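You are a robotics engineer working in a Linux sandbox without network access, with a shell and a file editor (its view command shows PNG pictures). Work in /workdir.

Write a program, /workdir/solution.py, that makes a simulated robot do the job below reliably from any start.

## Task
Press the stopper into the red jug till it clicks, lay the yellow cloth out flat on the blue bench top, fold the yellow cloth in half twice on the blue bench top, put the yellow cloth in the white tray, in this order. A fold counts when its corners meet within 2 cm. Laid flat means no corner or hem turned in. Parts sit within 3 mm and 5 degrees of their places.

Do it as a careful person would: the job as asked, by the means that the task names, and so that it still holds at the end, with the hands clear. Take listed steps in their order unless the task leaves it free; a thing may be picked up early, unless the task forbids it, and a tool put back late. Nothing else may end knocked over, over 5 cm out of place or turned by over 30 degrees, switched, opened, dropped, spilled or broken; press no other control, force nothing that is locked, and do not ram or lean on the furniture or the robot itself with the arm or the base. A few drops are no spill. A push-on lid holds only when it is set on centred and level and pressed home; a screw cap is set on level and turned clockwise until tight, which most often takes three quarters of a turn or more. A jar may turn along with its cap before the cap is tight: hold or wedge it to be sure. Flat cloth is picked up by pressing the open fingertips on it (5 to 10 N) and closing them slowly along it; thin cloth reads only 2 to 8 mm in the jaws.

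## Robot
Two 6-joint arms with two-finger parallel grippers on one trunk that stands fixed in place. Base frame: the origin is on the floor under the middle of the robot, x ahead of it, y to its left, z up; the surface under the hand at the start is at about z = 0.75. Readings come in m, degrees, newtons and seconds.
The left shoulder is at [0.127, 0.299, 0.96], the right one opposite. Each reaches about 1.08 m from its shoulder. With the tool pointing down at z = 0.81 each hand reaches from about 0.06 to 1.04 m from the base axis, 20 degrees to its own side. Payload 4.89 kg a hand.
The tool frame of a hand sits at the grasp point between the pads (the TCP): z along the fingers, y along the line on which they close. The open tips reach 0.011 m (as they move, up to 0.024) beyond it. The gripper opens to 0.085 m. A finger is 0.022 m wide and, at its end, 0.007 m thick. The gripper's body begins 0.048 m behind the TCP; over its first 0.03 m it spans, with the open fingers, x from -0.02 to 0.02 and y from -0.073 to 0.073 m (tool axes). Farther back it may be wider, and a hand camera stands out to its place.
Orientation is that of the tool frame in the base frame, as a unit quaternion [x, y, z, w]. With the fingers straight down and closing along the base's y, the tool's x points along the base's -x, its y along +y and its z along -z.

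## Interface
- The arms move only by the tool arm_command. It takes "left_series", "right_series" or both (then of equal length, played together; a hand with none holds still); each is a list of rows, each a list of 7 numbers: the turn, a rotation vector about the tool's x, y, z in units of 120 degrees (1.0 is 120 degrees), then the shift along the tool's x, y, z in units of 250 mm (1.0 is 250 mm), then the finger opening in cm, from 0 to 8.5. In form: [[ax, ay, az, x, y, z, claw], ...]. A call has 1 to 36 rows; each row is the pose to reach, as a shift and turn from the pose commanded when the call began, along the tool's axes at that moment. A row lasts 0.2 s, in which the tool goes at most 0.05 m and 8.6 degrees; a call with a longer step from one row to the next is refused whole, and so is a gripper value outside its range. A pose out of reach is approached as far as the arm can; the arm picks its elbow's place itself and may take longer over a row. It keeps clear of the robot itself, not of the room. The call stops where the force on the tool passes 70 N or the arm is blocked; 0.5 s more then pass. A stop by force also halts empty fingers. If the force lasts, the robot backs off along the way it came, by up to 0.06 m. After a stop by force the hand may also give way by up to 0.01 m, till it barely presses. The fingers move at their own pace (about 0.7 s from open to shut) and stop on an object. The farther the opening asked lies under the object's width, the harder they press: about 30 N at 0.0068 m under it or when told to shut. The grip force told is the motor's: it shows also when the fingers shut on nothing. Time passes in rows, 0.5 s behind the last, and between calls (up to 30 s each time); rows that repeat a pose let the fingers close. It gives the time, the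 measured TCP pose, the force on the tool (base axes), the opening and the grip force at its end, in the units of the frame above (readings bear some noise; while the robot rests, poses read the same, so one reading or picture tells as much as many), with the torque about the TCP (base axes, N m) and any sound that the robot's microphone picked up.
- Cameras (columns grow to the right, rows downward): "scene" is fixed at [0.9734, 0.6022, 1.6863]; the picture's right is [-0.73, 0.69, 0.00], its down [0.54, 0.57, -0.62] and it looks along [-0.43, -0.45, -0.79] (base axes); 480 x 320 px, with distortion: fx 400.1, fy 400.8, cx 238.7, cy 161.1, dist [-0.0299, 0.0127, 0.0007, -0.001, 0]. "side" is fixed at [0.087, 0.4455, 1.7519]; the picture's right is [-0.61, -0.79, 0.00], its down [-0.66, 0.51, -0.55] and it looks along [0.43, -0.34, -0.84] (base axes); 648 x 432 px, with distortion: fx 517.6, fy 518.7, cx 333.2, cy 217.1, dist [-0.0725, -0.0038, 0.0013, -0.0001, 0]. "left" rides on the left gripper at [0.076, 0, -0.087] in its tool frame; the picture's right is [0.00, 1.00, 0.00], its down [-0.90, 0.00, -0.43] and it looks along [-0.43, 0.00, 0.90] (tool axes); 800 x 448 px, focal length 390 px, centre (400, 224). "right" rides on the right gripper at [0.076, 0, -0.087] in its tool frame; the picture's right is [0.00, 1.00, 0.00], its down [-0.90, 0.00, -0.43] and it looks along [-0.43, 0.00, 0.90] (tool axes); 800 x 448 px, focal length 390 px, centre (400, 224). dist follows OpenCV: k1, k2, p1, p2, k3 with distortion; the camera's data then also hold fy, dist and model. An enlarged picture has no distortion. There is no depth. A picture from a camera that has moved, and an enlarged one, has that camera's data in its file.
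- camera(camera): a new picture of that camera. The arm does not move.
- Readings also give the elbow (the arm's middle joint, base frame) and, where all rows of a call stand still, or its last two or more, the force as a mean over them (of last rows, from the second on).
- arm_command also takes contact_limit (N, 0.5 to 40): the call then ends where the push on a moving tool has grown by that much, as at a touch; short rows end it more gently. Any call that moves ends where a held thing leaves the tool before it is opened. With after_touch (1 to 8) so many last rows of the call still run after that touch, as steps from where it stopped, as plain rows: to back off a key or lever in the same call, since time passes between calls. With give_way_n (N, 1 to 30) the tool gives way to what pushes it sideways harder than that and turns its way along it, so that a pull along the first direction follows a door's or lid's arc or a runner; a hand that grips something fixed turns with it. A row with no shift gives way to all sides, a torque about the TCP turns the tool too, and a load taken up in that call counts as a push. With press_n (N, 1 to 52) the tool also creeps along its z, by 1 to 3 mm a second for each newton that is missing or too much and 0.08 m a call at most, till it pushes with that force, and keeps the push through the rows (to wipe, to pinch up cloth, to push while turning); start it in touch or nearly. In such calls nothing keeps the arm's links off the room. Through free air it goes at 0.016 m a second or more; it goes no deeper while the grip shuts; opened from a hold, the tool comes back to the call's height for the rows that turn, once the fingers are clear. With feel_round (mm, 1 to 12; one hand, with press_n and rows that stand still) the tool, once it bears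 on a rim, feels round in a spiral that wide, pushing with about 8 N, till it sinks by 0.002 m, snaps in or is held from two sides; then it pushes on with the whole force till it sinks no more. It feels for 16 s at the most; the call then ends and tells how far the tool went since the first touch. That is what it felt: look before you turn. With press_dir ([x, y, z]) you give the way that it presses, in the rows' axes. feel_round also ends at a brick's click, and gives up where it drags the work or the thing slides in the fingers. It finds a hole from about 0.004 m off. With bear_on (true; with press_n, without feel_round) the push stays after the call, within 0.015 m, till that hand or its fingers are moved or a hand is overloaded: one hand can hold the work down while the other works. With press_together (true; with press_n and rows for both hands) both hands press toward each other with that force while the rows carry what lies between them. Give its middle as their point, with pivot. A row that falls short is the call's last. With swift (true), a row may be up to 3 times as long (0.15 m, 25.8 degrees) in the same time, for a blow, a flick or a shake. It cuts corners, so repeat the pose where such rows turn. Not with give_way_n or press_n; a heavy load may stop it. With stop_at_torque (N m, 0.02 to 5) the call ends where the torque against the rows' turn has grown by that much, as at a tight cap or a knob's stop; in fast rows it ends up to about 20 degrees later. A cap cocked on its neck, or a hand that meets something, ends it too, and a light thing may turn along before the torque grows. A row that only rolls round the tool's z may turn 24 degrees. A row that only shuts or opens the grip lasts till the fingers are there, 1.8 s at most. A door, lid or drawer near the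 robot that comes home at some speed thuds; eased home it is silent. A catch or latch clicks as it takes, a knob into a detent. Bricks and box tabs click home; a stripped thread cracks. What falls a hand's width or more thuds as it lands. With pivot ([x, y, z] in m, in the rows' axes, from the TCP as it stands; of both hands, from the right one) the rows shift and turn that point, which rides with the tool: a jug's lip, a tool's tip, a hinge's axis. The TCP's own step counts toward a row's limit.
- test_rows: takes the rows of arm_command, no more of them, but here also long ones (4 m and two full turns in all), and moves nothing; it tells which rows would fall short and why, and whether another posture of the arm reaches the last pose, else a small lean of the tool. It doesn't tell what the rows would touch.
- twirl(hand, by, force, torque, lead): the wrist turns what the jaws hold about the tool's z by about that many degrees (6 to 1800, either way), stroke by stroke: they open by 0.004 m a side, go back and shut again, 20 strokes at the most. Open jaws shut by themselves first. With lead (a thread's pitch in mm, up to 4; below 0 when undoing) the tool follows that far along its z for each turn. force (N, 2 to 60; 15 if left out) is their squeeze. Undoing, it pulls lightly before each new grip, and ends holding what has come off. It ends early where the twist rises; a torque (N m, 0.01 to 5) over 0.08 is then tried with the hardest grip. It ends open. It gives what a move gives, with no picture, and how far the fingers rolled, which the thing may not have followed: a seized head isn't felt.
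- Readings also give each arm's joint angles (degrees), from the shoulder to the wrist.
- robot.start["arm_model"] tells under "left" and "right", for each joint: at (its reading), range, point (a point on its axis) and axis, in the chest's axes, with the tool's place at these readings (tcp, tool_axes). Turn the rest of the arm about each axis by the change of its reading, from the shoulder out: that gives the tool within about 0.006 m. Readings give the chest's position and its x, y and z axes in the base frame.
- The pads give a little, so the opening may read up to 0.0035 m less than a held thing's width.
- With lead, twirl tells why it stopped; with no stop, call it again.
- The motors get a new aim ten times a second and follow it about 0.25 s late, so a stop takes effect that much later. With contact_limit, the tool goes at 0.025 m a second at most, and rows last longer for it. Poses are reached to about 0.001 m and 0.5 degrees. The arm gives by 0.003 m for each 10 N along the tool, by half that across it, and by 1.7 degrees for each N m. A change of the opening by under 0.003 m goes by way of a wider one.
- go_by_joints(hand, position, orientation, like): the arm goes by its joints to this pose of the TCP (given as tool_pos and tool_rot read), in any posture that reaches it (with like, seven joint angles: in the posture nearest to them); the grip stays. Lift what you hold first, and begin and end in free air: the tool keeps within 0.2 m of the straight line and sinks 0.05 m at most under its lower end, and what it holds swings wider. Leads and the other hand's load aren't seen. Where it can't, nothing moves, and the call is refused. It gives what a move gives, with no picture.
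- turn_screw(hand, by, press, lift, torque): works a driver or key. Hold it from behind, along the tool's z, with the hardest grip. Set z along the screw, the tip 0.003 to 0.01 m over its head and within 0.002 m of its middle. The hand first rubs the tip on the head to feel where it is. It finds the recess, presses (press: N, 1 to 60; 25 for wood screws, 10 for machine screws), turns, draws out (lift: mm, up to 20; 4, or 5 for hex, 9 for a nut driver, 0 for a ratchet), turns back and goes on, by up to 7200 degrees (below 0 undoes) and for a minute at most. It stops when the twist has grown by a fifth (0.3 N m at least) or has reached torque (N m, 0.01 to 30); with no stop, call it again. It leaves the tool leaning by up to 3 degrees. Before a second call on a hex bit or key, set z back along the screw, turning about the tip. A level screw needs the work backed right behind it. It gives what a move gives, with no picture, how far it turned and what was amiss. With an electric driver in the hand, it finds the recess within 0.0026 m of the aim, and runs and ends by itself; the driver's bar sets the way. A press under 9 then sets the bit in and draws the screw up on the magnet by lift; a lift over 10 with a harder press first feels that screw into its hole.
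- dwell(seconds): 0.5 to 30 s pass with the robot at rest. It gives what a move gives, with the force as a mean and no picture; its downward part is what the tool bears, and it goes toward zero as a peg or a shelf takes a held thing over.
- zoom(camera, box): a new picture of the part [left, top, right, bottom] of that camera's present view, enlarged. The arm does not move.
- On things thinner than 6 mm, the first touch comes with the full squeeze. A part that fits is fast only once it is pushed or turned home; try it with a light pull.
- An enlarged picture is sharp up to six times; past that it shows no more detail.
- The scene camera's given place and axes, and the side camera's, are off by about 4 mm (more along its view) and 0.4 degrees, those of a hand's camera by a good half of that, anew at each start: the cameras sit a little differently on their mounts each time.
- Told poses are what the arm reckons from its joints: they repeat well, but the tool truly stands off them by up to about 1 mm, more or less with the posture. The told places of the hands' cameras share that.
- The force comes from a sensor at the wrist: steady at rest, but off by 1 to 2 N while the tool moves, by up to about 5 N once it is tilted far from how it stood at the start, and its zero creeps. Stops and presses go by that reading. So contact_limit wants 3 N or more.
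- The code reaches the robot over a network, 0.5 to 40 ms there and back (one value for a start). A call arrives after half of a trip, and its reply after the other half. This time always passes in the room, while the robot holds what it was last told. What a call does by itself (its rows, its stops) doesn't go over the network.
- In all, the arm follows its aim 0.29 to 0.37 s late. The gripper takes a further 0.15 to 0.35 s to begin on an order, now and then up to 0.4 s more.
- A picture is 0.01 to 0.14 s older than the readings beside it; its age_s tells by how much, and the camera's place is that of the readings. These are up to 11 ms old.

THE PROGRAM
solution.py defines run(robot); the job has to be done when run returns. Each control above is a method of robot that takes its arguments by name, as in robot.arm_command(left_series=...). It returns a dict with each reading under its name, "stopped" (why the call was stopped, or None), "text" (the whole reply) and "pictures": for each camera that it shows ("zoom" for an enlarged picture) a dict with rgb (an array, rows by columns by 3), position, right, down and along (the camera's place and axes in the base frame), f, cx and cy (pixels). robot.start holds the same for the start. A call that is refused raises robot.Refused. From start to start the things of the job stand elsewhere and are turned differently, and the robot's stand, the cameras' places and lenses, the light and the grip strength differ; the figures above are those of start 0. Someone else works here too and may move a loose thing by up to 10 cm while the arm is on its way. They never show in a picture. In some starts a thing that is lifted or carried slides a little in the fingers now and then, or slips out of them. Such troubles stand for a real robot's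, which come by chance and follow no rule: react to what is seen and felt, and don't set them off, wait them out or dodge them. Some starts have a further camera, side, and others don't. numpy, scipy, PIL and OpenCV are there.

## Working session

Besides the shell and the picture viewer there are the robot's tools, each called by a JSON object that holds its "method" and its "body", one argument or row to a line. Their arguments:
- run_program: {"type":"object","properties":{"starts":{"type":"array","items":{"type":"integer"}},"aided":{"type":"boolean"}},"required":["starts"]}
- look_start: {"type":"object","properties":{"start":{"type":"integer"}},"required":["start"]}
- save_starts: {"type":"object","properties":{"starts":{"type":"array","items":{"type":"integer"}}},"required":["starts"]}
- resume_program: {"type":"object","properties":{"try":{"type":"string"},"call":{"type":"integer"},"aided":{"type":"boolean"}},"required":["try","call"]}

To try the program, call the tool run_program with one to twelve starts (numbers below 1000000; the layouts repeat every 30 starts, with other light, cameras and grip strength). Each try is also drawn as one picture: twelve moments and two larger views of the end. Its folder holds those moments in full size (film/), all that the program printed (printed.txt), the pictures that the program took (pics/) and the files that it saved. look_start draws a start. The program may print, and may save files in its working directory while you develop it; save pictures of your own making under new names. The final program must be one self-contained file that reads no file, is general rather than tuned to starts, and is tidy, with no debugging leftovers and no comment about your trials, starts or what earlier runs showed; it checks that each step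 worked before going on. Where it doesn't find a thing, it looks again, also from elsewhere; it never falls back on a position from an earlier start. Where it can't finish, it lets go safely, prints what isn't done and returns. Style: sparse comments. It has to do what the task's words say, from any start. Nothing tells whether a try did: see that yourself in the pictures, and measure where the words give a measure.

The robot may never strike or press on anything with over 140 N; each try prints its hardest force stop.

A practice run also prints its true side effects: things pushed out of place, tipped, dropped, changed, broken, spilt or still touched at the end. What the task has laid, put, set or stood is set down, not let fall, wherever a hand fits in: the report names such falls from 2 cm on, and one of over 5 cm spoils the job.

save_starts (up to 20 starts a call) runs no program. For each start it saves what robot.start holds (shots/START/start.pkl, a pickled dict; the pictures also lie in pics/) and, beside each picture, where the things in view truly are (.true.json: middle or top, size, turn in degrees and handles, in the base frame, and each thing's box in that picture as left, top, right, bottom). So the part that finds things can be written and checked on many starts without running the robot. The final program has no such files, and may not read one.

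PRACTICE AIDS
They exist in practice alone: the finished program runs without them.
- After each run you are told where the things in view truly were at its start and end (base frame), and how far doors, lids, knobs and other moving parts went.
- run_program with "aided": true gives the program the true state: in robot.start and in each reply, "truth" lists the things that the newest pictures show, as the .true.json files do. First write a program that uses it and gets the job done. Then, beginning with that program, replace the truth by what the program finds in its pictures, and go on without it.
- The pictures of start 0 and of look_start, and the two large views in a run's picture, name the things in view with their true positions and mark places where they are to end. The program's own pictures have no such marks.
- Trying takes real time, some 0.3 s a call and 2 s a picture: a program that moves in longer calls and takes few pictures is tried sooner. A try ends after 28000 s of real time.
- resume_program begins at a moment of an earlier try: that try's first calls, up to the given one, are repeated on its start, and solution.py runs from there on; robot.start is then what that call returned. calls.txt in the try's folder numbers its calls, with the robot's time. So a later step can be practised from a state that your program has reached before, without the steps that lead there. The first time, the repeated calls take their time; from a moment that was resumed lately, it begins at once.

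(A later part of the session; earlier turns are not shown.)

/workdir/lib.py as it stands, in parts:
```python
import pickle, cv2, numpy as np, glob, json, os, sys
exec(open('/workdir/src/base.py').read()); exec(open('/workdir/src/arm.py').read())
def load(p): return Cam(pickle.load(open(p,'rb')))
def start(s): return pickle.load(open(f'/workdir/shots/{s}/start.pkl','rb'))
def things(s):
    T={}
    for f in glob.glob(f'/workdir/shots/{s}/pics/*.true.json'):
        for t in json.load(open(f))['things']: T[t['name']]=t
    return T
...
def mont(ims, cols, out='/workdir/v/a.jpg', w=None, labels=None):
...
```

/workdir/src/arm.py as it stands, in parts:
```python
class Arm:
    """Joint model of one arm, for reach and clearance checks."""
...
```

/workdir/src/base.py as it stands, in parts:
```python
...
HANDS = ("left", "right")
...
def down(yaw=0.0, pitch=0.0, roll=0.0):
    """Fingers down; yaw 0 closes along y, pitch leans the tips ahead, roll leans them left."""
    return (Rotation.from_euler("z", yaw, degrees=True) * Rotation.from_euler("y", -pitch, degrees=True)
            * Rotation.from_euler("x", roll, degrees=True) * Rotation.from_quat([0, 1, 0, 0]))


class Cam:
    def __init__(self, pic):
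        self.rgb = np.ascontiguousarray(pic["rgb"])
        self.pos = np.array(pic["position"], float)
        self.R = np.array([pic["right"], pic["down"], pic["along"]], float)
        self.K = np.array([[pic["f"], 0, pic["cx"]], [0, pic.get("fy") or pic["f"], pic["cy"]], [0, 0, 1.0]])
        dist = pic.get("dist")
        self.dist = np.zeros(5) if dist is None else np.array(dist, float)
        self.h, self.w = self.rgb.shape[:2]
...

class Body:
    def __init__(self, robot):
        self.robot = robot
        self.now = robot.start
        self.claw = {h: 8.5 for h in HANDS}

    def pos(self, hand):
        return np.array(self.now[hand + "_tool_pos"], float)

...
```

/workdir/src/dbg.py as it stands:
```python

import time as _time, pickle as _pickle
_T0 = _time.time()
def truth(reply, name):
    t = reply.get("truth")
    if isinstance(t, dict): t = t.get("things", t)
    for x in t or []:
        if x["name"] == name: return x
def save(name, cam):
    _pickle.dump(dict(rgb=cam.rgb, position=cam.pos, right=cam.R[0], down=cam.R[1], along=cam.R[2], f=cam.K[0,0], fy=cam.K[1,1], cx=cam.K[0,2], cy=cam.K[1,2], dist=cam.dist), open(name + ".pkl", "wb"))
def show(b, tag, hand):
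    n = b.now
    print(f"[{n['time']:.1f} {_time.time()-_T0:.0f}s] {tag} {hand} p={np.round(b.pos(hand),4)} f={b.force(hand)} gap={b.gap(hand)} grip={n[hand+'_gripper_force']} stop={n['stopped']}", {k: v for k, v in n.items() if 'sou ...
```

View /workdir/v/a.jpg

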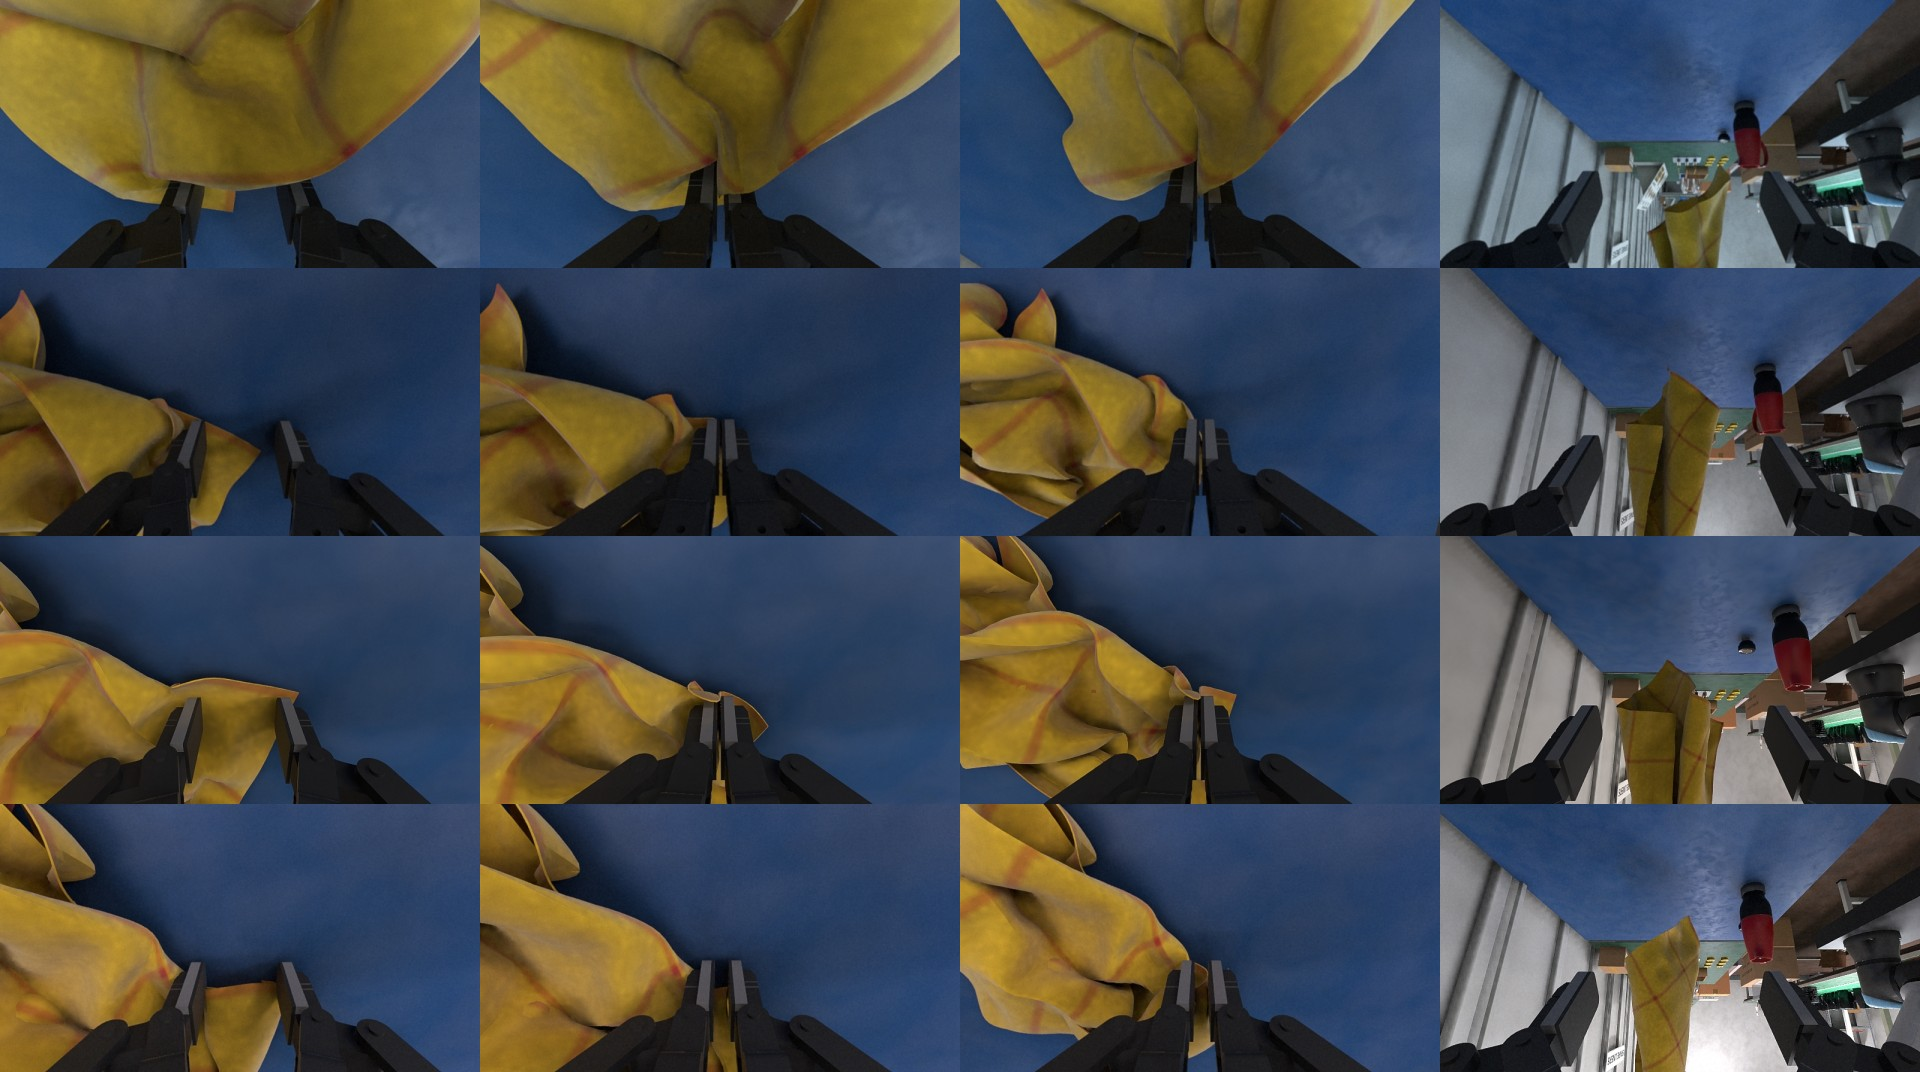

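```bash
cd /workdir; cat > site0.py <<'EOF'
from lib import *
L=0.31
def boxdist(p,c,h):
    d=np.abs(p-c)-h
    return np.linalg.norm(np.maximum(d,0),axis=-1)+np.minimum(d.max(-1),0)
for s in range(30):
    T=things(s); b=np.array(T['blue bench top']['top'][:2]); J=T['small red jug']; y=np.radians(J['yaw']); e=np.array([np.cos(y),np.sin(y)])
    j=np.array(J['centre'][:2])+0.0125*e; hd=j-0.055*e
    out=[]
    for shift in (0,0.045,0.14):
      tray=np.array(T['tray']['top'][:2])-[0,shift]
      best=(-9,)
      for phi in range(-40,41,10):
        R=np.array([[np.cos(np.radians(phi)),-np.sin(np.radians(phi))],[np.sin(np.radians(phi)),np.cos(np.radians(phi))]])
        X,Y=np.meshgrid(np.arange(0.45,1.0,0.01),np.arange(-0.4,0.4,0.01)); C=np.stack([X,Y],-1)
        t=np.linspace(-1,1,9); per=np.array([(a,sg) for a in t for sg in(-1,1)]+[(sg,a) for a in t for sg in(-1,1)])*L/2@R.T
        P=C[:,:,None]+per
        m=[(-boxdist(P,b,np.array([.345,.605]))).min(-1)-0.01, boxdist(P,tray,0.115).min(-1)-0.01,
           boxdist((j-C)@R,0,L/2)-0.07, boxdist((hd-C)@R,0,L/2)-0.04]
        for sg in(1,-1):
            for a in (1,-1): m.append(0.905-np.linalg.norm(C+R@[a*(L/2-0.012),sg*(L/2-0.02)]-[0.06,sg*0.42],axis=-1))
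        m=np.min(m,0)-abs(phi)*0.0002; i=np.unravel_index(m.argmax(),m.shape)
        if m[i]>best[0]: best=(round(float(m[i]),3),phi,np.round(C[i],2).tolist())
      out.append(best)
    print(s,b,out)
EOF
python3 site0.py
```

```text
0 [0.725 0.03 ] [(0.04, 0, [0.7, 0.03]), (0.06, 0, [0.7, 0.01]), (0.103, 0, [0.65, -0.04])]
1 [0.675 0.03 ] [(0.051, -10, [0.71, 0.06]), (0.061, 0, [0.7, 0.01]), (0.097, 0, [0.65, -0.05])]
2 [ 0.675 -0.07 ] [(0.039, -40, [0.7, 0.26]), (0.039, -40, [0.7, 0.26]), (0.048, 20, [0.71, -0.15])]
3 [ 0.825 -0.07 ] [(-0.006, -20, [0.69, 0.31]), (-0.006, -20, [0.69, 0.31]), (0.018, 10, [0.69, -0.2])]
4 [ 0.825 -0.07 ] [(0.062, 0, [0.71, 0.0]), (0.062, 0, [0.71, 0.0]), (0.062, 0, [0.71, 0.0])]
5 [ 0.825 -0.07 ] [(0.007, -30, [0.72, 0.3]), (0.007, -30, [0.72, 0.3]), (0.018, 10, [0.69, -0.21])]
6 [ 0.875 -0.07 ] [(0.024, 0, [0.72, -0.07]), (0.024, 0, [0.72, -0.07]), (0.024, 0, [0.72, -0.07])]
7 [ 0.725 -0.02 ] [(0.044, -10, [0.72, 0.07]), (0.051, 0, [0.7, -0.05]), (0.077, 10, [0.69, -0.09])]
8 [0.875 0.03 ] [(-0.018, 20, [0.73, -0.27]), (-0.015, 0, [0.69, -0.07]), (0.018, 10, [0.74, -0.11])]
9 [ 0.675 -0.02 ] [(0.044, -40, [0.71, 0.3]), (0.044, -40, [0.71, 0.3]), (0.063, 10, [0.69, -0.11])]
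10 [ 0.675 -0.12 ] [(0.073, 0, [0.69, -0.02]), (0.073, 0, [0.69, -0.02]), (0.078, 20, [0.68, -0.17])]
11 [ 0.725 -0.02 ] [(0.022, 0, [0.74, -0.03]), (0.035, 0, [0.7, -0.07]), (0.08, 0, [0.63, -0.12])]
12 [0.775 0.03 ] [(0.021, 0, [0.74, 0.02]), (0.043, 0, [0.72, -0.01]), (0.075, 0, [0.67, -0.06])]
13 [ 0.775 -0.02 ] [(0.025, 0, [0.62, -0.03]), (0.045, 0, [0.65, -0.06]), (0.068, 10, [0.69, -0.1])]
14 [ 0.775 -0.07 ] [(0.085, 0, [0.68, -0.01]), (0.085, 0, [0.68, -0.01]), (0.085, 0, [0.68, -0.01])]
15 [ 0.675 -0.07 ] [(0.044, -40, [0.7, 0.25]), (0.044, -40, [0.7, 0.25]), (0.049, 20, [0.71, -0.15])]
16 [ 0.725 -0.02 ] [(0.06, 0, [0.61, 0.0]), (0.08, 0, [0.63, -0.02]), (0.1, 0, [0.65, -0.04])]
17 [ 0.825 -0.07 ] [(0.012, -30, [0.72, 0.28]), (0.012, -30, [0.72, 0.28]), (0.032, 20, [0.73, -0.17])]
18 [0.825 0.03 ] [(0.0, 0, [0.65, -0.01]), (0.023, 0, [0.67, -0.03]), (0.049, 0, [0.7, -0.06])]
19 [ 0.675 -0.07 ] [(0.069, -40, [0.67, 0.23]), (0.069, -40, [0.67, 0.23]), (0.069, -40, [0.67, 0.23])]
20 [0.825 0.03 ] [(0.048, 0, [0.7, 0.04]), (0.059, 0, [0.71, 0.01]), (0.062, 0, [0.71, 0.0])]
21 [ 0.775 -0.02 ] [(0.02, 0, [0.74, -0.04]), (0.038, 10, [0.71, -0.04]), (0.068, 10, [0.69, -0.1])]
22 [ 0.725 -0.02 ] [(0.1, 0, [0.65, 0.04]), (0.106, 0, [0.66, 0.01]), (0.109, 0, [0.66, 0.0])]
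23 [ 0.825 -0.02 ] [(0.039, 0, [0.69, -0.02]), (0.055, 0, [0.7, -0.04]), (0.055, 0, [0.7, -0.04])]
24 [ 0.875 -0.12 ] [(0.035, 0, [0.73, -0.02]), (0.035, 0, [0.73, -0.02]), (0.035, 0, [0.73, -0.02])]
25 [ 0.675 -0.02 ] [(0.03, -10, [0.74, 0.09]), (0.03, -10, [0.74, 0.09]), (0.058, 0, [0.56, -0.14])]
26 [0.675 0.03 ] [(0.031, -10, [0.73, 0.06]), (0.034, 0, [0.73, -0.02]), (0.053, 10, [0.7, -0.07])]
27 [0.675 0.03 ] [(0.055, -10, [0.71, 0.08]), (0.059, 0, [0.71, 0.01]), (0.093, 10, [0.65, -0.03])]
28 [0.825 0.03 ] [(-0.002, 0, [0.65, -0.01]), (0.018, 0, [0.67, -0.03]), (0.048, 0, [0.7, -0.06])]
29 [0.725 0.03 ] [(0.07, 0, [0.62, 0.06]), (0.094, 0, [0.66, 0.04]), (0.109, 0, [0.66, 0.0])]
```

```bash
cd /workdir; python3 - <<'EOF'
s=open('src/base.py').read()
i=s.index('class Body:')
s=s[:i]
s=s.replace('''class Cam:''','''def angles(rot):
    yaw, pitch, roll = (rot * down().inv()).as_euler("ZYX", degrees=True)
    return np.array([yaw, -pitch, roll])


def heading(deg):
    return np.array([np.cos(np.radians(deg)), np.sin(np.radians(deg))])


def bearing(v):
    return float(np.degrees(np.arctan2(v[1], v[0])))


def wrap(deg, period=360):
    return (deg + period / 2) % period - period / 2


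def at(xy, z):
    return np.array([xy[0], xy[1], z], float)


def norm(v):
    return np.linalg.norm(v, axis=-1)


class Cam:''')
open('src/base.py','w').write(s)
EOF
cat > src/body.py <<'EOF'


class Body:
    """Motion in the base frame. A pose is (position, (yaw, pitch, roll), claw in cm)."""

    def __init__(self, robot):
        self.robot = robot
        self.now = robot.start
        self.claw = {h: 8.5 for h in HANDS}
        self.arms = {h: Arm(robot.start, h) for h in HANDS}

    def pos(self, hand):
        return np.array(self.now[hand + "_tool_pos"], float)

    def rot(self, hand):
        return Rotation.from_quat(self.now[hand + "_tool_rot"])

    def gap(self, hand):
        return float(self.now[hand + "_finger_gap"])

    def force(self, hand):
        return np.array(self.now[hand + "_contact_force"], float)

    def joints(self, hand):
        return np.radians(self.now[hand + "_joint angles"])[self.arms[hand].keep]

    def call(self, name, **args):
        reply = getattr(self.robot, name)(**args)
        if "left_tool_pos" in reply:
            self.now = reply
        return reply

    def look(self, camera):
        return Cam(self.call("camera", camera=camera)["pictures"][camera])

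    def zoom(self, camera, box):
        return Cam(self.call("zoom", camera=camera, box=[int(round(b)) for b in box])["pictures"]["zoom"])

    def rows(self, hand, poses):
        p0, r0 = self.pos(hand), self.rot(hand).inv()
        return [[*((r0 * down(*a)).as_rotvec(degrees=True) / 120).tolist(), *(r0.apply(p - p0) / 0.25).tolist(), float(c)]
                for p, a, c in poses]

    def play(self, tracks, **options):
        n = len(next(iter(tracks.values())))
        for i in range(0, n, 36):
            part = {h: t[i:i + 36] for h, t in tracks.items()}
            reply = self.call("arm_command", **{h + "_series": self.rows(h, t) for h, t in part.items()}, **options)
            for h, t in part.items():
                self.claw[h] = t[-1][2]
            if reply["stopped"]:
                break
        return reply

    def plan(self, legs, step=0.042, turn=7.5):
        """Cuts legs, each {hand: pose} with None for 'as it is', into rows."""
        state = {h: (self.pos(h), angles(self.rot(h)), self.claw[h]) for h in HANDS if any(h in leg for leg in legs)}
        tracks = {h: [] for h in state}
        for leg in legs:
            goal, n = {}, leg.get("rows", 1)
            for h, old in state.items():
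                p, a, c = (o if v is None else v for o, v in zip(old, tuple(leg.get(h, ())) + (None,) * 3))
                goal[h] = (np.array(p, float), np.r_[a, 0, 0][:3].astype(float), c)
                n = max(n, norm(goal[h][0] - old[0]) / leg.get("step", step), norm(goal[h][1] - old[1]) / turn)
            n = int(np.ceil(n))
            for h, (p0, a0, c0) in state.items():
                p1, a1, c1 = goal[h]
                for t in np.arange(1, n + 1) / n:
                    tracks[h].append((p0 + (p1 - p0) * t, a0 + (a1 - a0) * t, c0 + (c1 - c0) * t if leg.get("ease") else c1))
                tracks[h] += [tracks[h][-1]] * leg.get("rest", 0)
            state = goal
        return tracks

    def go(self, *legs, step=0.042, turn=7.5, **options):
        return self.play(self.plan(legs, step, turn), **options)

    def move(self, hand, p=None, a=None, claw=None, rows=1, rest=0, **options):
        return self.go({hand: (p, a, claw), "rows": rows, "rest": rest}, **options)
EOF
cat > src/e1.py <<'EOF'

def run(robot):
    b = Body(robot)
    H = "left"
    b.go({"left": ([0.64, 0.27, 1.2], (0, -22)), "right": ([0.64, -0.14, 1.2], (0, -22)), "rest": 1})
    show(b, "survey", "left"); show(b, "survey", "right")
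    save("L", b.look("left")); T = b.now["truth"]; save("R", b.look("right")); save("S", b.look("scene")); T = T + b.now["truth"] + robot.start["truth"]
    jug = truth({"truth": T}, "small red jug"); st = truth({"truth": T}, "small black stopper")
    j = np.array(jug["centre"][:2]) + 0.0125 * heading(jug["yaw"]); s = np.array(st["centre"][:2])
    b.go({"left": (at(j, 1.03), 90), "right": ([0.5, -0.3, 1.1], 0), "rest": 1}); save("j1", b.look(H))
    b.move(H, None, -90, rest=1); save("j2", b.look(H))
    yaw = float(np.clip(bearing(j - s), -120, 120))
    b.go({H: (at(s, 1.03), yaw)}, {H: (at(s, 0.86), None, 7.5), "rest": 1}); save("s1", b.look(H)); show(b, "st", H)
    print(truth(b.now, "small black stopper"), s)
EOF
cat > mk.sh <<'EOF'
cd /workdir; cat src/base.py src/arm.py src/body.py "$@" > solution.py; python3 -m py_compile solution.py; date
EOF
sh mk.sh src/dbg.py src/e1.py
```

```text
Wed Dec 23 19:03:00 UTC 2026
```

{"method": "run_program", "body": {
  "starts": [30,31,33,34,35,37,38,40,44,52,54,57],
  "aided": true
}}

```text
start 30: the program ran to its end; ended at 15 s after 10 calls; force stops 0; side effects: none; picture: runs/006_start30/film.png
truly, at the start (base frame, m): small red jug middle [0.506, 0.297, 0.842], turned -24.0 degrees; small black stopper middle [0.536, 0.52, 0.77], turned 71.0 degrees; yellow cloth middle [0.77, 0.302, 0.77], its own corners [[0.662, 0.349, 0.751], [0.74, 0.239, 0.751], [0.785, 0.164, 0.751], [0.836, 0.409, 0.753]], 33% lying open; blue bench top top [0.725, 0.03, 0.75], turned -90.0 degrees; tray top [0.595, -0.29, 0.754], turned -90.0 degrees; white tray middle [0.595, -0.29, 0.766], turned -90.0 degrees
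truly, at the end (base frame, m): small red jug middle [0.506, 0.297, 0.842], turned -24.0 degrees; small black stopper middle [0.536, 0.52, 0.77], turned 71.0 degrees; yellow cloth middle [0.77, 0.302, 0.77], its own corners [[0.662, 0.349, 0.751], [0.74, 0.239, 0.751], [0.785, 0.164, 0.751], [0.836, 0.409, 0.753]], 33% lying open; blue bench top top [0.725, 0.03, 0.75], turned -90.0 degrees; tray top [0.595, -0.29, 0.754], turned -90.0 degrees; white tray middle [0.595, -0.29, 0.766], turned -90.0 degrees; yellow dust cap middle [0.532, 0.92, 0.758], turned -90.0 degrees; yellow dust cap middle [0.46, 0.92, 0.758], turned -90.0 degrees
[2.4 2s] survey left p=[0.6402 0.2701 1.2001] f=[0.2 0.3 0.4] gap=0.0852 grip=0.0 stop=None {}
[2.4 2s] survey right p=[ 0.6401 -0.1405  1.2004] f=[ 0.5  0.2 -0.9] gap=0.0852 grip=0.2 stop=None {}
[14.7 13s] st left p=[0.5367 0.5196 0.8592] f=[-0.3  0.2  0.1] gap=0.0753 grip=0.0 stop=None {}
{'name': 'small black stopper', 'centre': [0.536, 0.52, 0.77], 'size': [0.048, 0.048, 0.041], 'yaw': 71.0, 'tilt': 0, 'foot_top_z': [0.75, 0.791]} [0.536 0.52 ]

start 31: the program ran to its end; ended at 14 s after 10 calls; force stops 0; side effects: none; picture: runs/006_start31/film.png
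truly, at the start (base frame, m): small red jug middle [0.47, 0.28, 0.842], turned -116.0 degrees; small black stopper middle [0.397, 0.396, 0.77], turned -97.0 degrees; yellow cloth middle [0.699, 0.327, 0.771], its own corners [[0.634, 0.38, 0.762], [0.683, 0.253, 0.751], [0.653, 0.251, 0.784], [0.736, 0.457, 0.751]], 25% lying open; blue bench top top [0.675, 0.03, 0.75], turned -90.0 degrees; tray top [0.545, -0.29, 0.754], turned -90.0 degrees; white tray middle [0.545, -0.29, 0.766], turned -90.0 degrees
truly, at the end (base frame, m): small red jug middle [0.47, 0.28, 0.842], turned -116.0 degrees; small black stopper middle [0.455, 0.414, 0.77], turned -102.0 degrees; yellow cloth middle [0.699, 0.327, 0.771], its own corners [[0.634, 0.38, 0.762], [0.683, 0.253, 0.751], [0.653, 0.251, 0.784], [0.736, 0.457, 0.751]], 25% lying open; blue bench top top [0.675, 0.03, 0.75], turned -90.0 degrees; tray top [0.545, -0.29, 0.754], turned -90.0 degrees; white tray middle [0.545, -0.29, 0.766], turned -90.0 degrees
[2.3 1s] survey left p=[0.6406 0.2705 1.2006] f=[-0.9 -0.7 -0.1] gap=0.0851 grip=0.0 stop=None {}
[2.3 1s] survey right p=[ 0.6398 -0.14    1.2002] f=[ 0.1 -0.1  0.1] gap=0.0851 grip=0.1 stop=None {}
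[14.2 12s] st left p=[0.3967 0.396  0.8597] f=[ 0.  -0.3 -0.1] gap=0.0753 grip=0.0 stop=None {}
{'name': 'small black stopper', 'centre': [0.455, 0.414, 0.771], 'size': [0.048, 0.048, 0.041], 'yaw': -102.0, 'tilt': 0, 'foot_top_z': [0.75, 0.791]} [0.397 0.396]

start 33: the program ran to its end; ended at 15 s after 10 calls; force stops 0; side effects: none; picture: runs/006_start33/film.png
truly, at the start (base frame, m): small red jug middle [0.672, 0.066, 0.842], turned 89.0 degrees; small black stopper middle [0.701, 0.323, 0.77], turned -100.0 degrees; yellow cloth middle [0.805, 0.139, 0.772], its own corners [[0.71, 0.2, 0.751], [0.759, 0.05, 0.751], [0.747, 0.107, 0.787], [0.841, 0.222, 0.75]], 26% lying open; blue bench top top [0.825, -0.07, 0.75], turned -90.0 degrees; tray top [0.695, -0.39, 0.754], turned -90.0 degrees; white tray middle [0.695, -0.39, 0.766], turned -90.0 degrees
truly, at the end (base frame, m): small red jug middle [0.672, 0.066, 0.842], turned 89.0 degrees; small black stopper middle [0.701, 0.323, 0.77], turned -100.0 degrees; yellow cloth middle [0.805, 0.139, 0.772], its own corners [[0.71, 0.2, 0.751], [0.759, 0.05, 0.751], [0.747, 0.107, 0.787], [0.841, 0.222, 0.75]], 26% lying open; blue bench top top [0.825, -0.07, 0.75], turned -90.0 degrees; tray top [0.695, -0.39, 0.754], turned -90.0 degrees; white tray middle [0.695, -0.39, 0.766], turned -90.0 degrees
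[2.5 2s] survey left p=[0.6401 0.2704 1.1999] f=[-0.6 -0.3 -0.5] gap=0.0852 grip=0.0 stop=None {}
[2.5 2s] survey right p=[ 0.6402 -0.1401  1.1998] f=[-0.2 -0.6 -0.5] gap=0.0852 grip=0.0 stop=None {}
[15.4 16s] st left p=[0.7009 0.3236 0.8604] f=[-0.3 -0.1 -0.3] gap=0.0753 grip=0.1 stop=None {}
{'name': 'small black stopper', 'centre': [0.701, 0.323, 0.77], 'size': [0.048, 0.048, 0.041], 'yaw': -100.0, 'tilt': 0, 'foot_top_z': [0.75, 0.791]} [0.701 0.323]

start 34: the program ran to its end; ended at 14 s after 10 calls; force stops 0; side effects: none; picture: runs/006_start34/film.png
truly, at the start (base frame, m): small red jug middle [0.713, 0.318, 0.842], turned 161.0 degrees; small black stopper middle [0.584, 0.43, 0.77], turned -160.0 degrees; yellow cloth middle [0.86, 0.235, 0.771], its own corners [[0.754, 0.224, 0.771], [0.849, 0.138, 0.753], [0.847, 0.182, 0.776], [0.891, 0.34, 0.751]], 27% lying open; blue bench top top [0.825, -0.07, 0.75], turned -90.0 degrees; tray top [0.695, -0.39, 0.754], turned -90.0 degrees; white tray middle [0.695, -0.39, 0.766], turned -90.0 degrees
truly, at the end (base frame, m): small red jug middle [0.713, 0.318, 0.842], turned 161.0 degrees; small black stopper middle [0.584, 0.43, 0.77], turned -160.0 degrees; yellow cloth middle [0.86, 0.235, 0.771], its own corners [[0.754, 0.224, 0.771], [0.849, 0.138, 0.753], [0.847, 0.182, 0.776], [0.891, 0.34, 0.751]], 27% lying open; blue bench top top [0.825, -0.07, 0.75], turned -90.0 degrees; tray top [0.695, -0.39, 0.754], turned -90.0 degrees; yellow dust cap middle [0.56, 0.82, 0.758], turned -90.0 degrees; yellow dust cap middle [0.632, 0.82, 0.758], turned -90.0 degrees; white tray middle [0.695, -0.39, 0.766], turned -90.0 degrees
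[2.0 2s] survey left p=[0.6399 0.2703 1.2006] f=[-0.2  0.7 -0.9] gap=0.0851 grip=0.0 stop=None {}
[2.0 2s] survey right p=[ 0.6398 -0.14    1.2008] f=[ 0.3  0.2 -0.4] gap=0.0851 grip=0.0 stop=None {}
[14.4 18s] st left p=[0.5847 0.4307 0.8597] f=[0.2 0.4 0.1] gap=0.0752 grip=0.0 stop=None {}
{'name': 'small black stopper', 'centre': [0.584, 0.43, 0.77], 'size': [0.048, 0.048, 0.041], 'yaw': -160.0, 'tilt': 0, 'foot_top_z': [0.75, 0.791]} [0.584 0.43 ]

start 35: the program ran to its end; ended at 15 s after 10 calls; force stops 0; side effects: none; picture: runs/006_start35/film.png
truly, at the start (base frame, m): small red jug middle [0.678, 0.033, 0.842], turned 25.0 degrees; small black stopper middle [0.772, 0.427, 0.77], turned 173.0 degrees; yellow cloth middle [0.845, 0.186, 0.77], its own corners [[0.754, 0.198, 0.764], [0.827, 0.108, 0.755], [0.825, 0.097, 0.758], [0.858, 0.249, 0.75]], 24% lying open; blue bench top top [0.825, -0.07, 0.75], turned -90.0 degrees; tray top [0.695, -0.39, 0.754], turned -90.0 degrees; white tray middle [0.695, -0.39, 0.766], turned -90.0 degrees
truly, at the end (base frame, m): small red jug middle [0.678, 0.033, 0.842], turned 25.0 degrees; small black stopper middle [0.772, 0.427, 0.77], turned 173.0 degrees; yellow cloth middle [0.845, 0.186, 0.77], its own corners [[0.754, 0.198, 0.764], [0.827, 0.108, 0.755], [0.825, 0.097, 0.758], [0.858, 0.249, 0.75]], 24% lying open; blue bench top top [0.825, -0.07, 0.75], turned -90.0 degrees; tray top [0.695, -0.39, 0.754], turned -90.0 degrees; white tray middle [0.695, -0.39, 0.766], turned -90.0 degrees; box of dust caps middle [1.095, 0.7, 0.795], turned -95.0 degrees; yellow dust cap middle [0.632, 0.82, 0.758], turned -90.0 degrees
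[1.7 1s] survey left p=[0.6404 0.2704 1.1996] f=[ 0.7  1.2 -1.9] gap=0.0853 grip=0.0 stop=None {}
[1.7 1s] survey right p=[ 0.6406 -0.1398  1.1996] f=[ 0.2  0.7 -0.3] gap=0.0853 grip=0.0 stop=None {}
[14.9 13s] st left p=[0.773  0.4265 0.8597] f=[-0.2  0.3  0.1] gap=0.0752 grip=0.2 stop=None {}
{'name': 'small black stopper', 'centre': [0.772, 0.427, 0.77], 'size': [0.048, 0.048, 0.041], 'yaw': 173.0, 'tilt': 0, 'foot_top_z': [0.75, 0.791]} [0.772 0.427]

start 37: the program ran to its end; ended at 15 s after 10 calls; force stops 0; side effects: none; picture: runs/006_start37/film.png
truly, at the start (base frame, m): small red jug middle [0.455, 0.174, 0.842], turned -161.0 degrees; small black stopper middle [0.735, 0.471, 0.77], turned 144.0 degrees; yellow cloth middle [0.66, 0.233, 0.772], its own corners [[0.592, 0.285, 0.781], [0.602, 0.154, 0.771], [0.602, 0.213, 0.812], [0.71, 0.305, 0.753]], 26% lying open; blue bench top top [0.725, -0.02, 0.75], turned -90.0 degrees; tray top [0.595, -0.34, 0.754], turned -90.0 degrees; white tray middle [0.595, -0.34, 0.766], turned -90.0 degrees
truly, at the end (base frame, m): small red jug middle [0.455, 0.174, 0.842], turned -161.0 degrees; small black stopper middle [0.735, 0.471, 0.77], turned 144.0 degrees; yellow cloth middle [0.66, 0.233, 0.772], its own corners [[0.592, 0.285, 0.781], [0.602, 0.154, 0.771], [0.602, 0.213, 0.812], [0.71, 0.305, 0.753]], 26% lying open; blue bench top top [0.725, -0.02, 0.75], turned -90.0 degrees; tray top [0.595, -0.34, 0.754], turned -90.0 degrees; white tray middle [0.595, -0.34, 0.766], turned -90.0 degrees
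[2.1 1s] survey left p=[0.6401 0.2705 1.2005] f=[-0.7  1.5 -0.1] gap=0.0852 grip=0.1 stop=None {}
[2.1 1s] survey right p=[ 0.64   -0.1407  1.2001] f=[-0.2 -2.3 -0.7] gap=0.0852 grip=0.1 stop=None {}
[15.5 12s] st left p=[0.735  0.4705 0.8593] f=[0.6 0.2 0. ] gap=0.0752 grip=0.1 stop=None {}
{'name': 'small black stopper', 'centre': [0.735, 0.471, 0.77], 'size': [0.048, 0.048, 0.041], 'yaw': 144.0, 'tilt': 0, 'foot_top_z': [0.75, 0.791]} [0.735 0.471]

start 38: the program ran to its end; ended at 15 s after 10 calls; force stops 0; side effects: none; picture: runs/006_start38/film.png
truly, at the start (base frame, m): small red jug middle [0.782, 0.146, 0.842], turned -175.0 degrees; small black stopper middle [0.782, 0.469, 0.77], turned 87.0 degrees; yellow cloth middle [0.901, 0.272, 0.77], its own corners [[0.805, 0.299, 0.753], [0.844, 0.18, 0.769], [0.933, 0.147, 0.751], [0.923, 0.368, 0.751]], 31% lying open; blue bench top top [0.875, 0.03, 0.75], turned -90.0 degrees; tray top [0.745, -0.29, 0.754], turned -90.0 degrees
truly, at the end (base frame, m): small red jug middle [0.782, 0.146, 0.842], turned -175.0 degrees; small black stopper middle [0.782, 0.469, 0.77], turned 87.0 degrees; yellow cloth middle [0.901, 0.272, 0.77], its own corners [[0.805, 0.299, 0.753], [0.844, 0.18, 0.769], [0.933, 0.147, 0.751], [0.923, 0.368, 0.751]], 31% lying open; blue bench top top [0.875, 0.03, 0.75], turned -90.0 degrees; tray top [0.745, -0.29, 0.754], turned -90.0 degrees; white tray middle [0.745, -0.29, 0.766], turned -90.0 degrees
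[1.9 2s] survey left p=[0.6414 0.2699 1.1994] f=[-0.6  0.3 -0.7] gap=0.0853 grip=0.0 stop=None {}
[1.9 2s] survey right p=[ 0.641  -0.1405  1.1988] f=[ 1.5  1.2 -0.3] gap=0.0853 grip=0.1 stop=None {}
[14.6 13s] st left p=[0.7841 0.4693 0.8609] f=[-0.4  0.4  0.5] gap=0.0752 grip=0.1 stop=None {}
{'name': 'small black stopper', 'centre': [0.782, 0.469, 0.77], 'size': [0.048, 0.048, 0.041], 'yaw': 87.0, 'tilt': 0, 'foot_top_z': [0.75, 0.791]} [0.782 0.469]

start 40: the program ran to its end; ended at 14 s after 10 calls; force stops 0; side effects: none; picture: runs/006_start40/film.png
truly, at the start (base frame, m): small red jug middle [0.387, 0.04, 0.842], turned -145.0 degrees; small black stopper middle [0.505, 0.129, 0.77], turned 48.0 degrees; yellow cloth middle [0.722, 0.178, 0.77], its own corners [[0.624, 0.197, 0.759], [0.664, 0.112, 0.751], [0.753, 0.042, 0.751], [0.742, 0.261, 0.751]], 31% lying open; blue bench top top [0.675, -0.12, 0.75], turned -90.0 degrees; tray top [0.545, -0.44, 0.754], turned -90.0 degrees; white tray middle [0.545, -0.44, 0.766], turned -90.0 degrees
truly, at the end (base frame, m): small red jug middle [0.387, 0.04, 0.842], turned -145.0 degrees; small black stopper middle [0.505, 0.129, 0.77], turned 48.0 degrees; yellow cloth middle [0.722, 0.178, 0.77], its own corners [[0.624, 0.197, 0.759], [0.664, 0.112, 0.751], [0.753, 0.042, 0.751], [0.742, 0.261, 0.751]], 31% lying open; blue bench top top [0.675, -0.12, 0.75], turned -90.0 degrees; tray top [0.545, -0.44, 0.754], turned -90.0 degrees; white tray middle [0.545, -0.44, 0.766], turned -90.0 degrees
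[1.7 1s] survey left p=[0.6402 0.2699 1.1996] f=[ 0.5  0.1 -1.1] gap=0.0853 grip=0.1 stop=None {}
[1.7 1s] survey right p=[ 0.6408 -0.1399  1.1992] f=[-1.8  0.1 -0.2] gap=0.0853 grip=0.1 stop=None {}
[13.9 25s] st left p=[0.5056 0.1286 0.8598] f=[0.4 0.3 0.3] gap=0.0753 grip=0.1 stop=None {}
{'name': 'small black stopper', 'centre': [0.505, 0.129, 0.77], 'size': [0.048, 0.048, 0.041], 'yaw': 48.0, 'tilt': 0, 'foot_top_z': [0.75, 0.791]} [0.505 0.129]

start 44: the program ran to its end; ended at 18 s after 10 calls; force stops 0; side effects: none; picture: runs/006_start44/film.png
truly, at the start (base frame, m): small red jug middle [0.529, 0.335, 0.842], turned -60.0 degrees; small black stopper middle [0.473, 0.081, 0.77], turned -5.0 degrees; yellow cloth middle [0.715, 0.179, 0.768], its own corners [[0.632, 0.232, 0.751], [0.693, 0.112, 0.751], [0.722, 0.057, 0.767], [0.75, 0.269, 0.751]], 27% lying open; blue bench top top [0.775, -0.07, 0.75], turned -90.0 degrees; tray top [0.645, -0.39, 0.754], turned -90.0 degrees
truly, at the end (base frame, m): small red jug middle [0.529, 0.335, 0.842], turned -60.0 degrees; small black stopper middle [0.473, 0.081, 0.77], turned -5.0 degrees; yellow cloth middle [0.715, 0.179, 0.768], its own corners [[0.632, 0.232, 0.751], [0.693, 0.112, 0.751], [0.722, 0.057, 0.767], [0.75, 0.269, 0.751]], 27% lying open; blue bench top top [0.775, -0.07, 0.75], turned -90.0 degrees; tray top [0.645, -0.39, 0.754], turned -90.0 degrees; white tray middle [0.645, -0.39, 0.766], turned -90.0 degrees
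[1.8 1s] survey left p=[0.64   0.2701 1.2007] f=[0.  0.1 0.3] gap=0.0853 grip=0.1 stop=None {}
[1.8 1s] survey right p=[ 0.6393 -0.1403  1.2006] f=[-0.1 -1.5 -0.5] gap=0.0853 grip=0.1 stop=None {}
[17.8 14s] st left p=[0.4732 0.0813 0.8603] f=[-0.4  0.2 -0.1] gap=0.0752 grip=0.1 stop=None {}
{'name': 'small black stopper', 'centre': [0.473, 0.081, 0.77], 'size': [0.048, 0.048, 0.041], 'yaw': -5.0, 'tilt': 0, 'foot_top_z': [0.75, 0.791]} [0.473 0.081]

start 52: the program ran to its end; ended at 19 s after 10 calls; force stops 0; side effects: none; picture: runs/006_start52/film.png
truly, at the start (base frame, m): small red jug middle [0.431, 0.36, 0.842], turned 59.0 degrees; small black stopper middle [0.537, 0.191, 0.77], turned -97.0 degrees; yellow cloth middle [0.748, 0.214, 0.767], its own corners [[0.657, 0.236, 0.771], [0.72, 0.131, 0.751], [0.815, 0.075, 0.751], [0.759, 0.301, 0.751]], 36% lying open; blue bench top top [0.725, -0.02, 0.75], turned -90.0 degrees; tray top [0.595, -0.34, 0.754], turned -90.0 degrees
truly, at the end (base frame, m): small red jug middle [0.431, 0.36, 0.842], turned 59.0 degrees; small black stopper middle [0.537, 0.191, 0.77], turned -97.0 degrees; yellow cloth middle [0.748, 0.214, 0.767], its own corners [[0.657, 0.236, 0.771], [0.72, 0.131, 0.751], [0.815, 0.075, 0.751], [0.759, 0.301, 0.751]], 36% lying open; blue bench top top [0.725, -0.02, 0.75], turned -90.0 degrees; tray top [0.595, -0.34, 0.754], turned -90.0 degrees; white tray middle [0.595, -0.34, 0.766], turned -90.0 degrees
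[2.3 2s] survey left p=[0.6391 0.2693 1.1998] f=[ 0.1 -0.1 -0.1] gap=0.0853 grip=0.0 stop=None {}
[2.3 2s] survey right p=[ 0.6403 -0.1398  1.1996] f=[0.  1.2 0.7] gap=0.0853 grip=0.1 stop=None {}
[19.2 25s] st left p=[0.5362 0.1912 0.8601] f=[-0.4 -0.2 -0.4] gap=0.0751 grip=0.1 stop=None {}
{'name': 'small black stopper', 'centre': [0.537, 0.191, 0.77], 'size': [0.048, 0.048, 0.041], 'yaw': -97.0, 'tilt': 0, 'foot_top_z': [0.75, 0.791]} [0.537 0.191]

start 54: the program ran to its end; ended at 18 s after 10 calls; force stops 0; side effects: none; picture: runs/006_start54/film.png
truly, at the start (base frame, m): small red jug middle [0.6, 0.306, 0.842], turned -81.0 degrees; small black stopper middle [0.761, 0.243, 0.77], turned 82.0 degrees; yellow cloth middle [0.92, 0.163, 0.77], its own corners [[0.827, 0.172, 0.764], [0.917, 0.072, 0.751], [0.946, 0.047, 0.757], [0.944, 0.283, 0.751]], 27% lying open; blue bench top top [0.875, -0.12, 0.75], turned -90.0 degrees; tray top [0.745, -0.44, 0.754], turned -90.0 degrees
truly, at the end (base frame, m): small red jug middle [0.6, 0.306, 0.842], turned -81.0 degrees; small black stopper middle [0.761, 0.243, 0.77], turned 82.0 degrees; yellow cloth middle [0.92, 0.163, 0.77], its own corners [[0.827, 0.172, 0.764], [0.917, 0.072, 0.751], [0.946, 0.047, 0.757], [0.944, 0.283, 0.751]], 27% lying open; blue bench top top [0.875, -0.12, 0.75], turned -90.0 degrees; tray top [0.745, -0.44, 0.754], turned -90.0 degrees; white tray middle [0.745, -0.44, 0.766], turned -90.0 degrees
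[1.8 1s] survey left p=[0.6395 0.27   1.2004] f=[ 1.6  1.2 -0.1] gap=0.0853 grip=0.1 stop=None {}
[1.8 1s] survey right p=[ 0.6398 -0.1397  1.2004] f=[-0.1  0.3 -0.6] gap=0.0853 grip=0.0 stop=None {}
[18.5 27s] st left p=[0.7612 0.2423 0.861 ] f=[-0.1  0.4  0.7] gap=0.0752 grip=0.0 stop=None {}
{'name': 'small black stopper', 'centre': [0.761, 0.243, 0.77], 'size': [0.048, 0.048, 0.041], 'yaw': 82.0, 'tilt': 0, 'foot_top_z': [0.75, 0.791]} [0.761 0.243]

start 57: the program ran to its end; ended at 15 s after 10 calls; force stops 0; side effects: none; picture: runs/006_start57/film.png
truly, at the start (base frame, m): small red jug middle [0.444, 0.254, 0.842], turned 153.0 degrees; small black stopper middle [0.62, 0.488, 0.77], turned -18.0 degrees; yellow cloth middle [0.653, 0.277, 0.771], its own corners [[0.562, 0.272, 0.776], [0.645, 0.202, 0.756], [0.744, 0.153, 0.751], [0.643, 0.37, 0.75]], 32% lying open; blue bench top top [0.675, 0.03, 0.75], turned -90.0 degrees; tray top [0.545, -0.29, 0.754], turned -90.0 degrees; white tray middle [0.545, -0.29, 0.766], turned -90.0 degrees
truly, at the end (base frame, m): small red jug middle [0.444, 0.254, 0.842], turned 153.0 degrees; small black stopper middle [0.62, 0.488, 0.77], turned -18.0 degrees; yellow cloth middle [0.653, 0.277, 0.771], its own corners [[0.562, 0.272, 0.776], [0.645, 0.202, 0.756], [0.744, 0.153, 0.751], [0.643, 0.37, 0.75]], 32% lying open; blue bench top top [0.675, 0.03, 0.75], turned -90.0 degrees; tray top [0.545, -0.29, 0.754], turned -90.0 degrees; white tray middle [0.545, -0.29, 0.766], turned -90.0 degrees
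[2.1 2s] survey left p=[0.6396 0.27   1.1997] f=[-0.1 -0.4  0.9] gap=0.0853 grip=0.0 stop=None {}
[2.1 2s] survey right p=[ 0.6399 -0.1397  1.2004] f=[-0.2  0.8  0.2] gap=0.0853 grip=0.1 stop=None {}
[15.1 25s] st left p=[0.6203 0.4885 0.8612] f=[-0.1  0.2  0.2] gap=0.0752 grip=0.0 stop=None {}
{'name': 'small black stopper', 'centre': [0.62, 0.488, 0.77], 'size': [0.048, 0.048, 0.041], 'yaw': -18.0, 'tilt': 0, 'foot_top_z': [0.75, 0.791]} [0.62  0.488]
```

```bash
cd /workdir; python3 -c "
from lib import *
S=[30, 31, 33, 34, 35, 37, 38, 40, 44, 52, 54, 57]
ims=[]
for s in S[:6]:
    for n in 'L R'.split(): ims.append(load(f'runs/006_start{s}/{n}.pkl').rgb)
mont(ims,4,w=480)
ims=[]
for s in S:
    ims.append(load(f'runs/006_start{s}/j1.pkl').rgb[110:290,310:490])
for s in S:
    ims.append(load(f'runs/006_start{s}/s1.pkl').rgb[110:290,310:490])
mont(ims,8,w=240,out='v/b.jpg')
"
```

```text
(no output)
```

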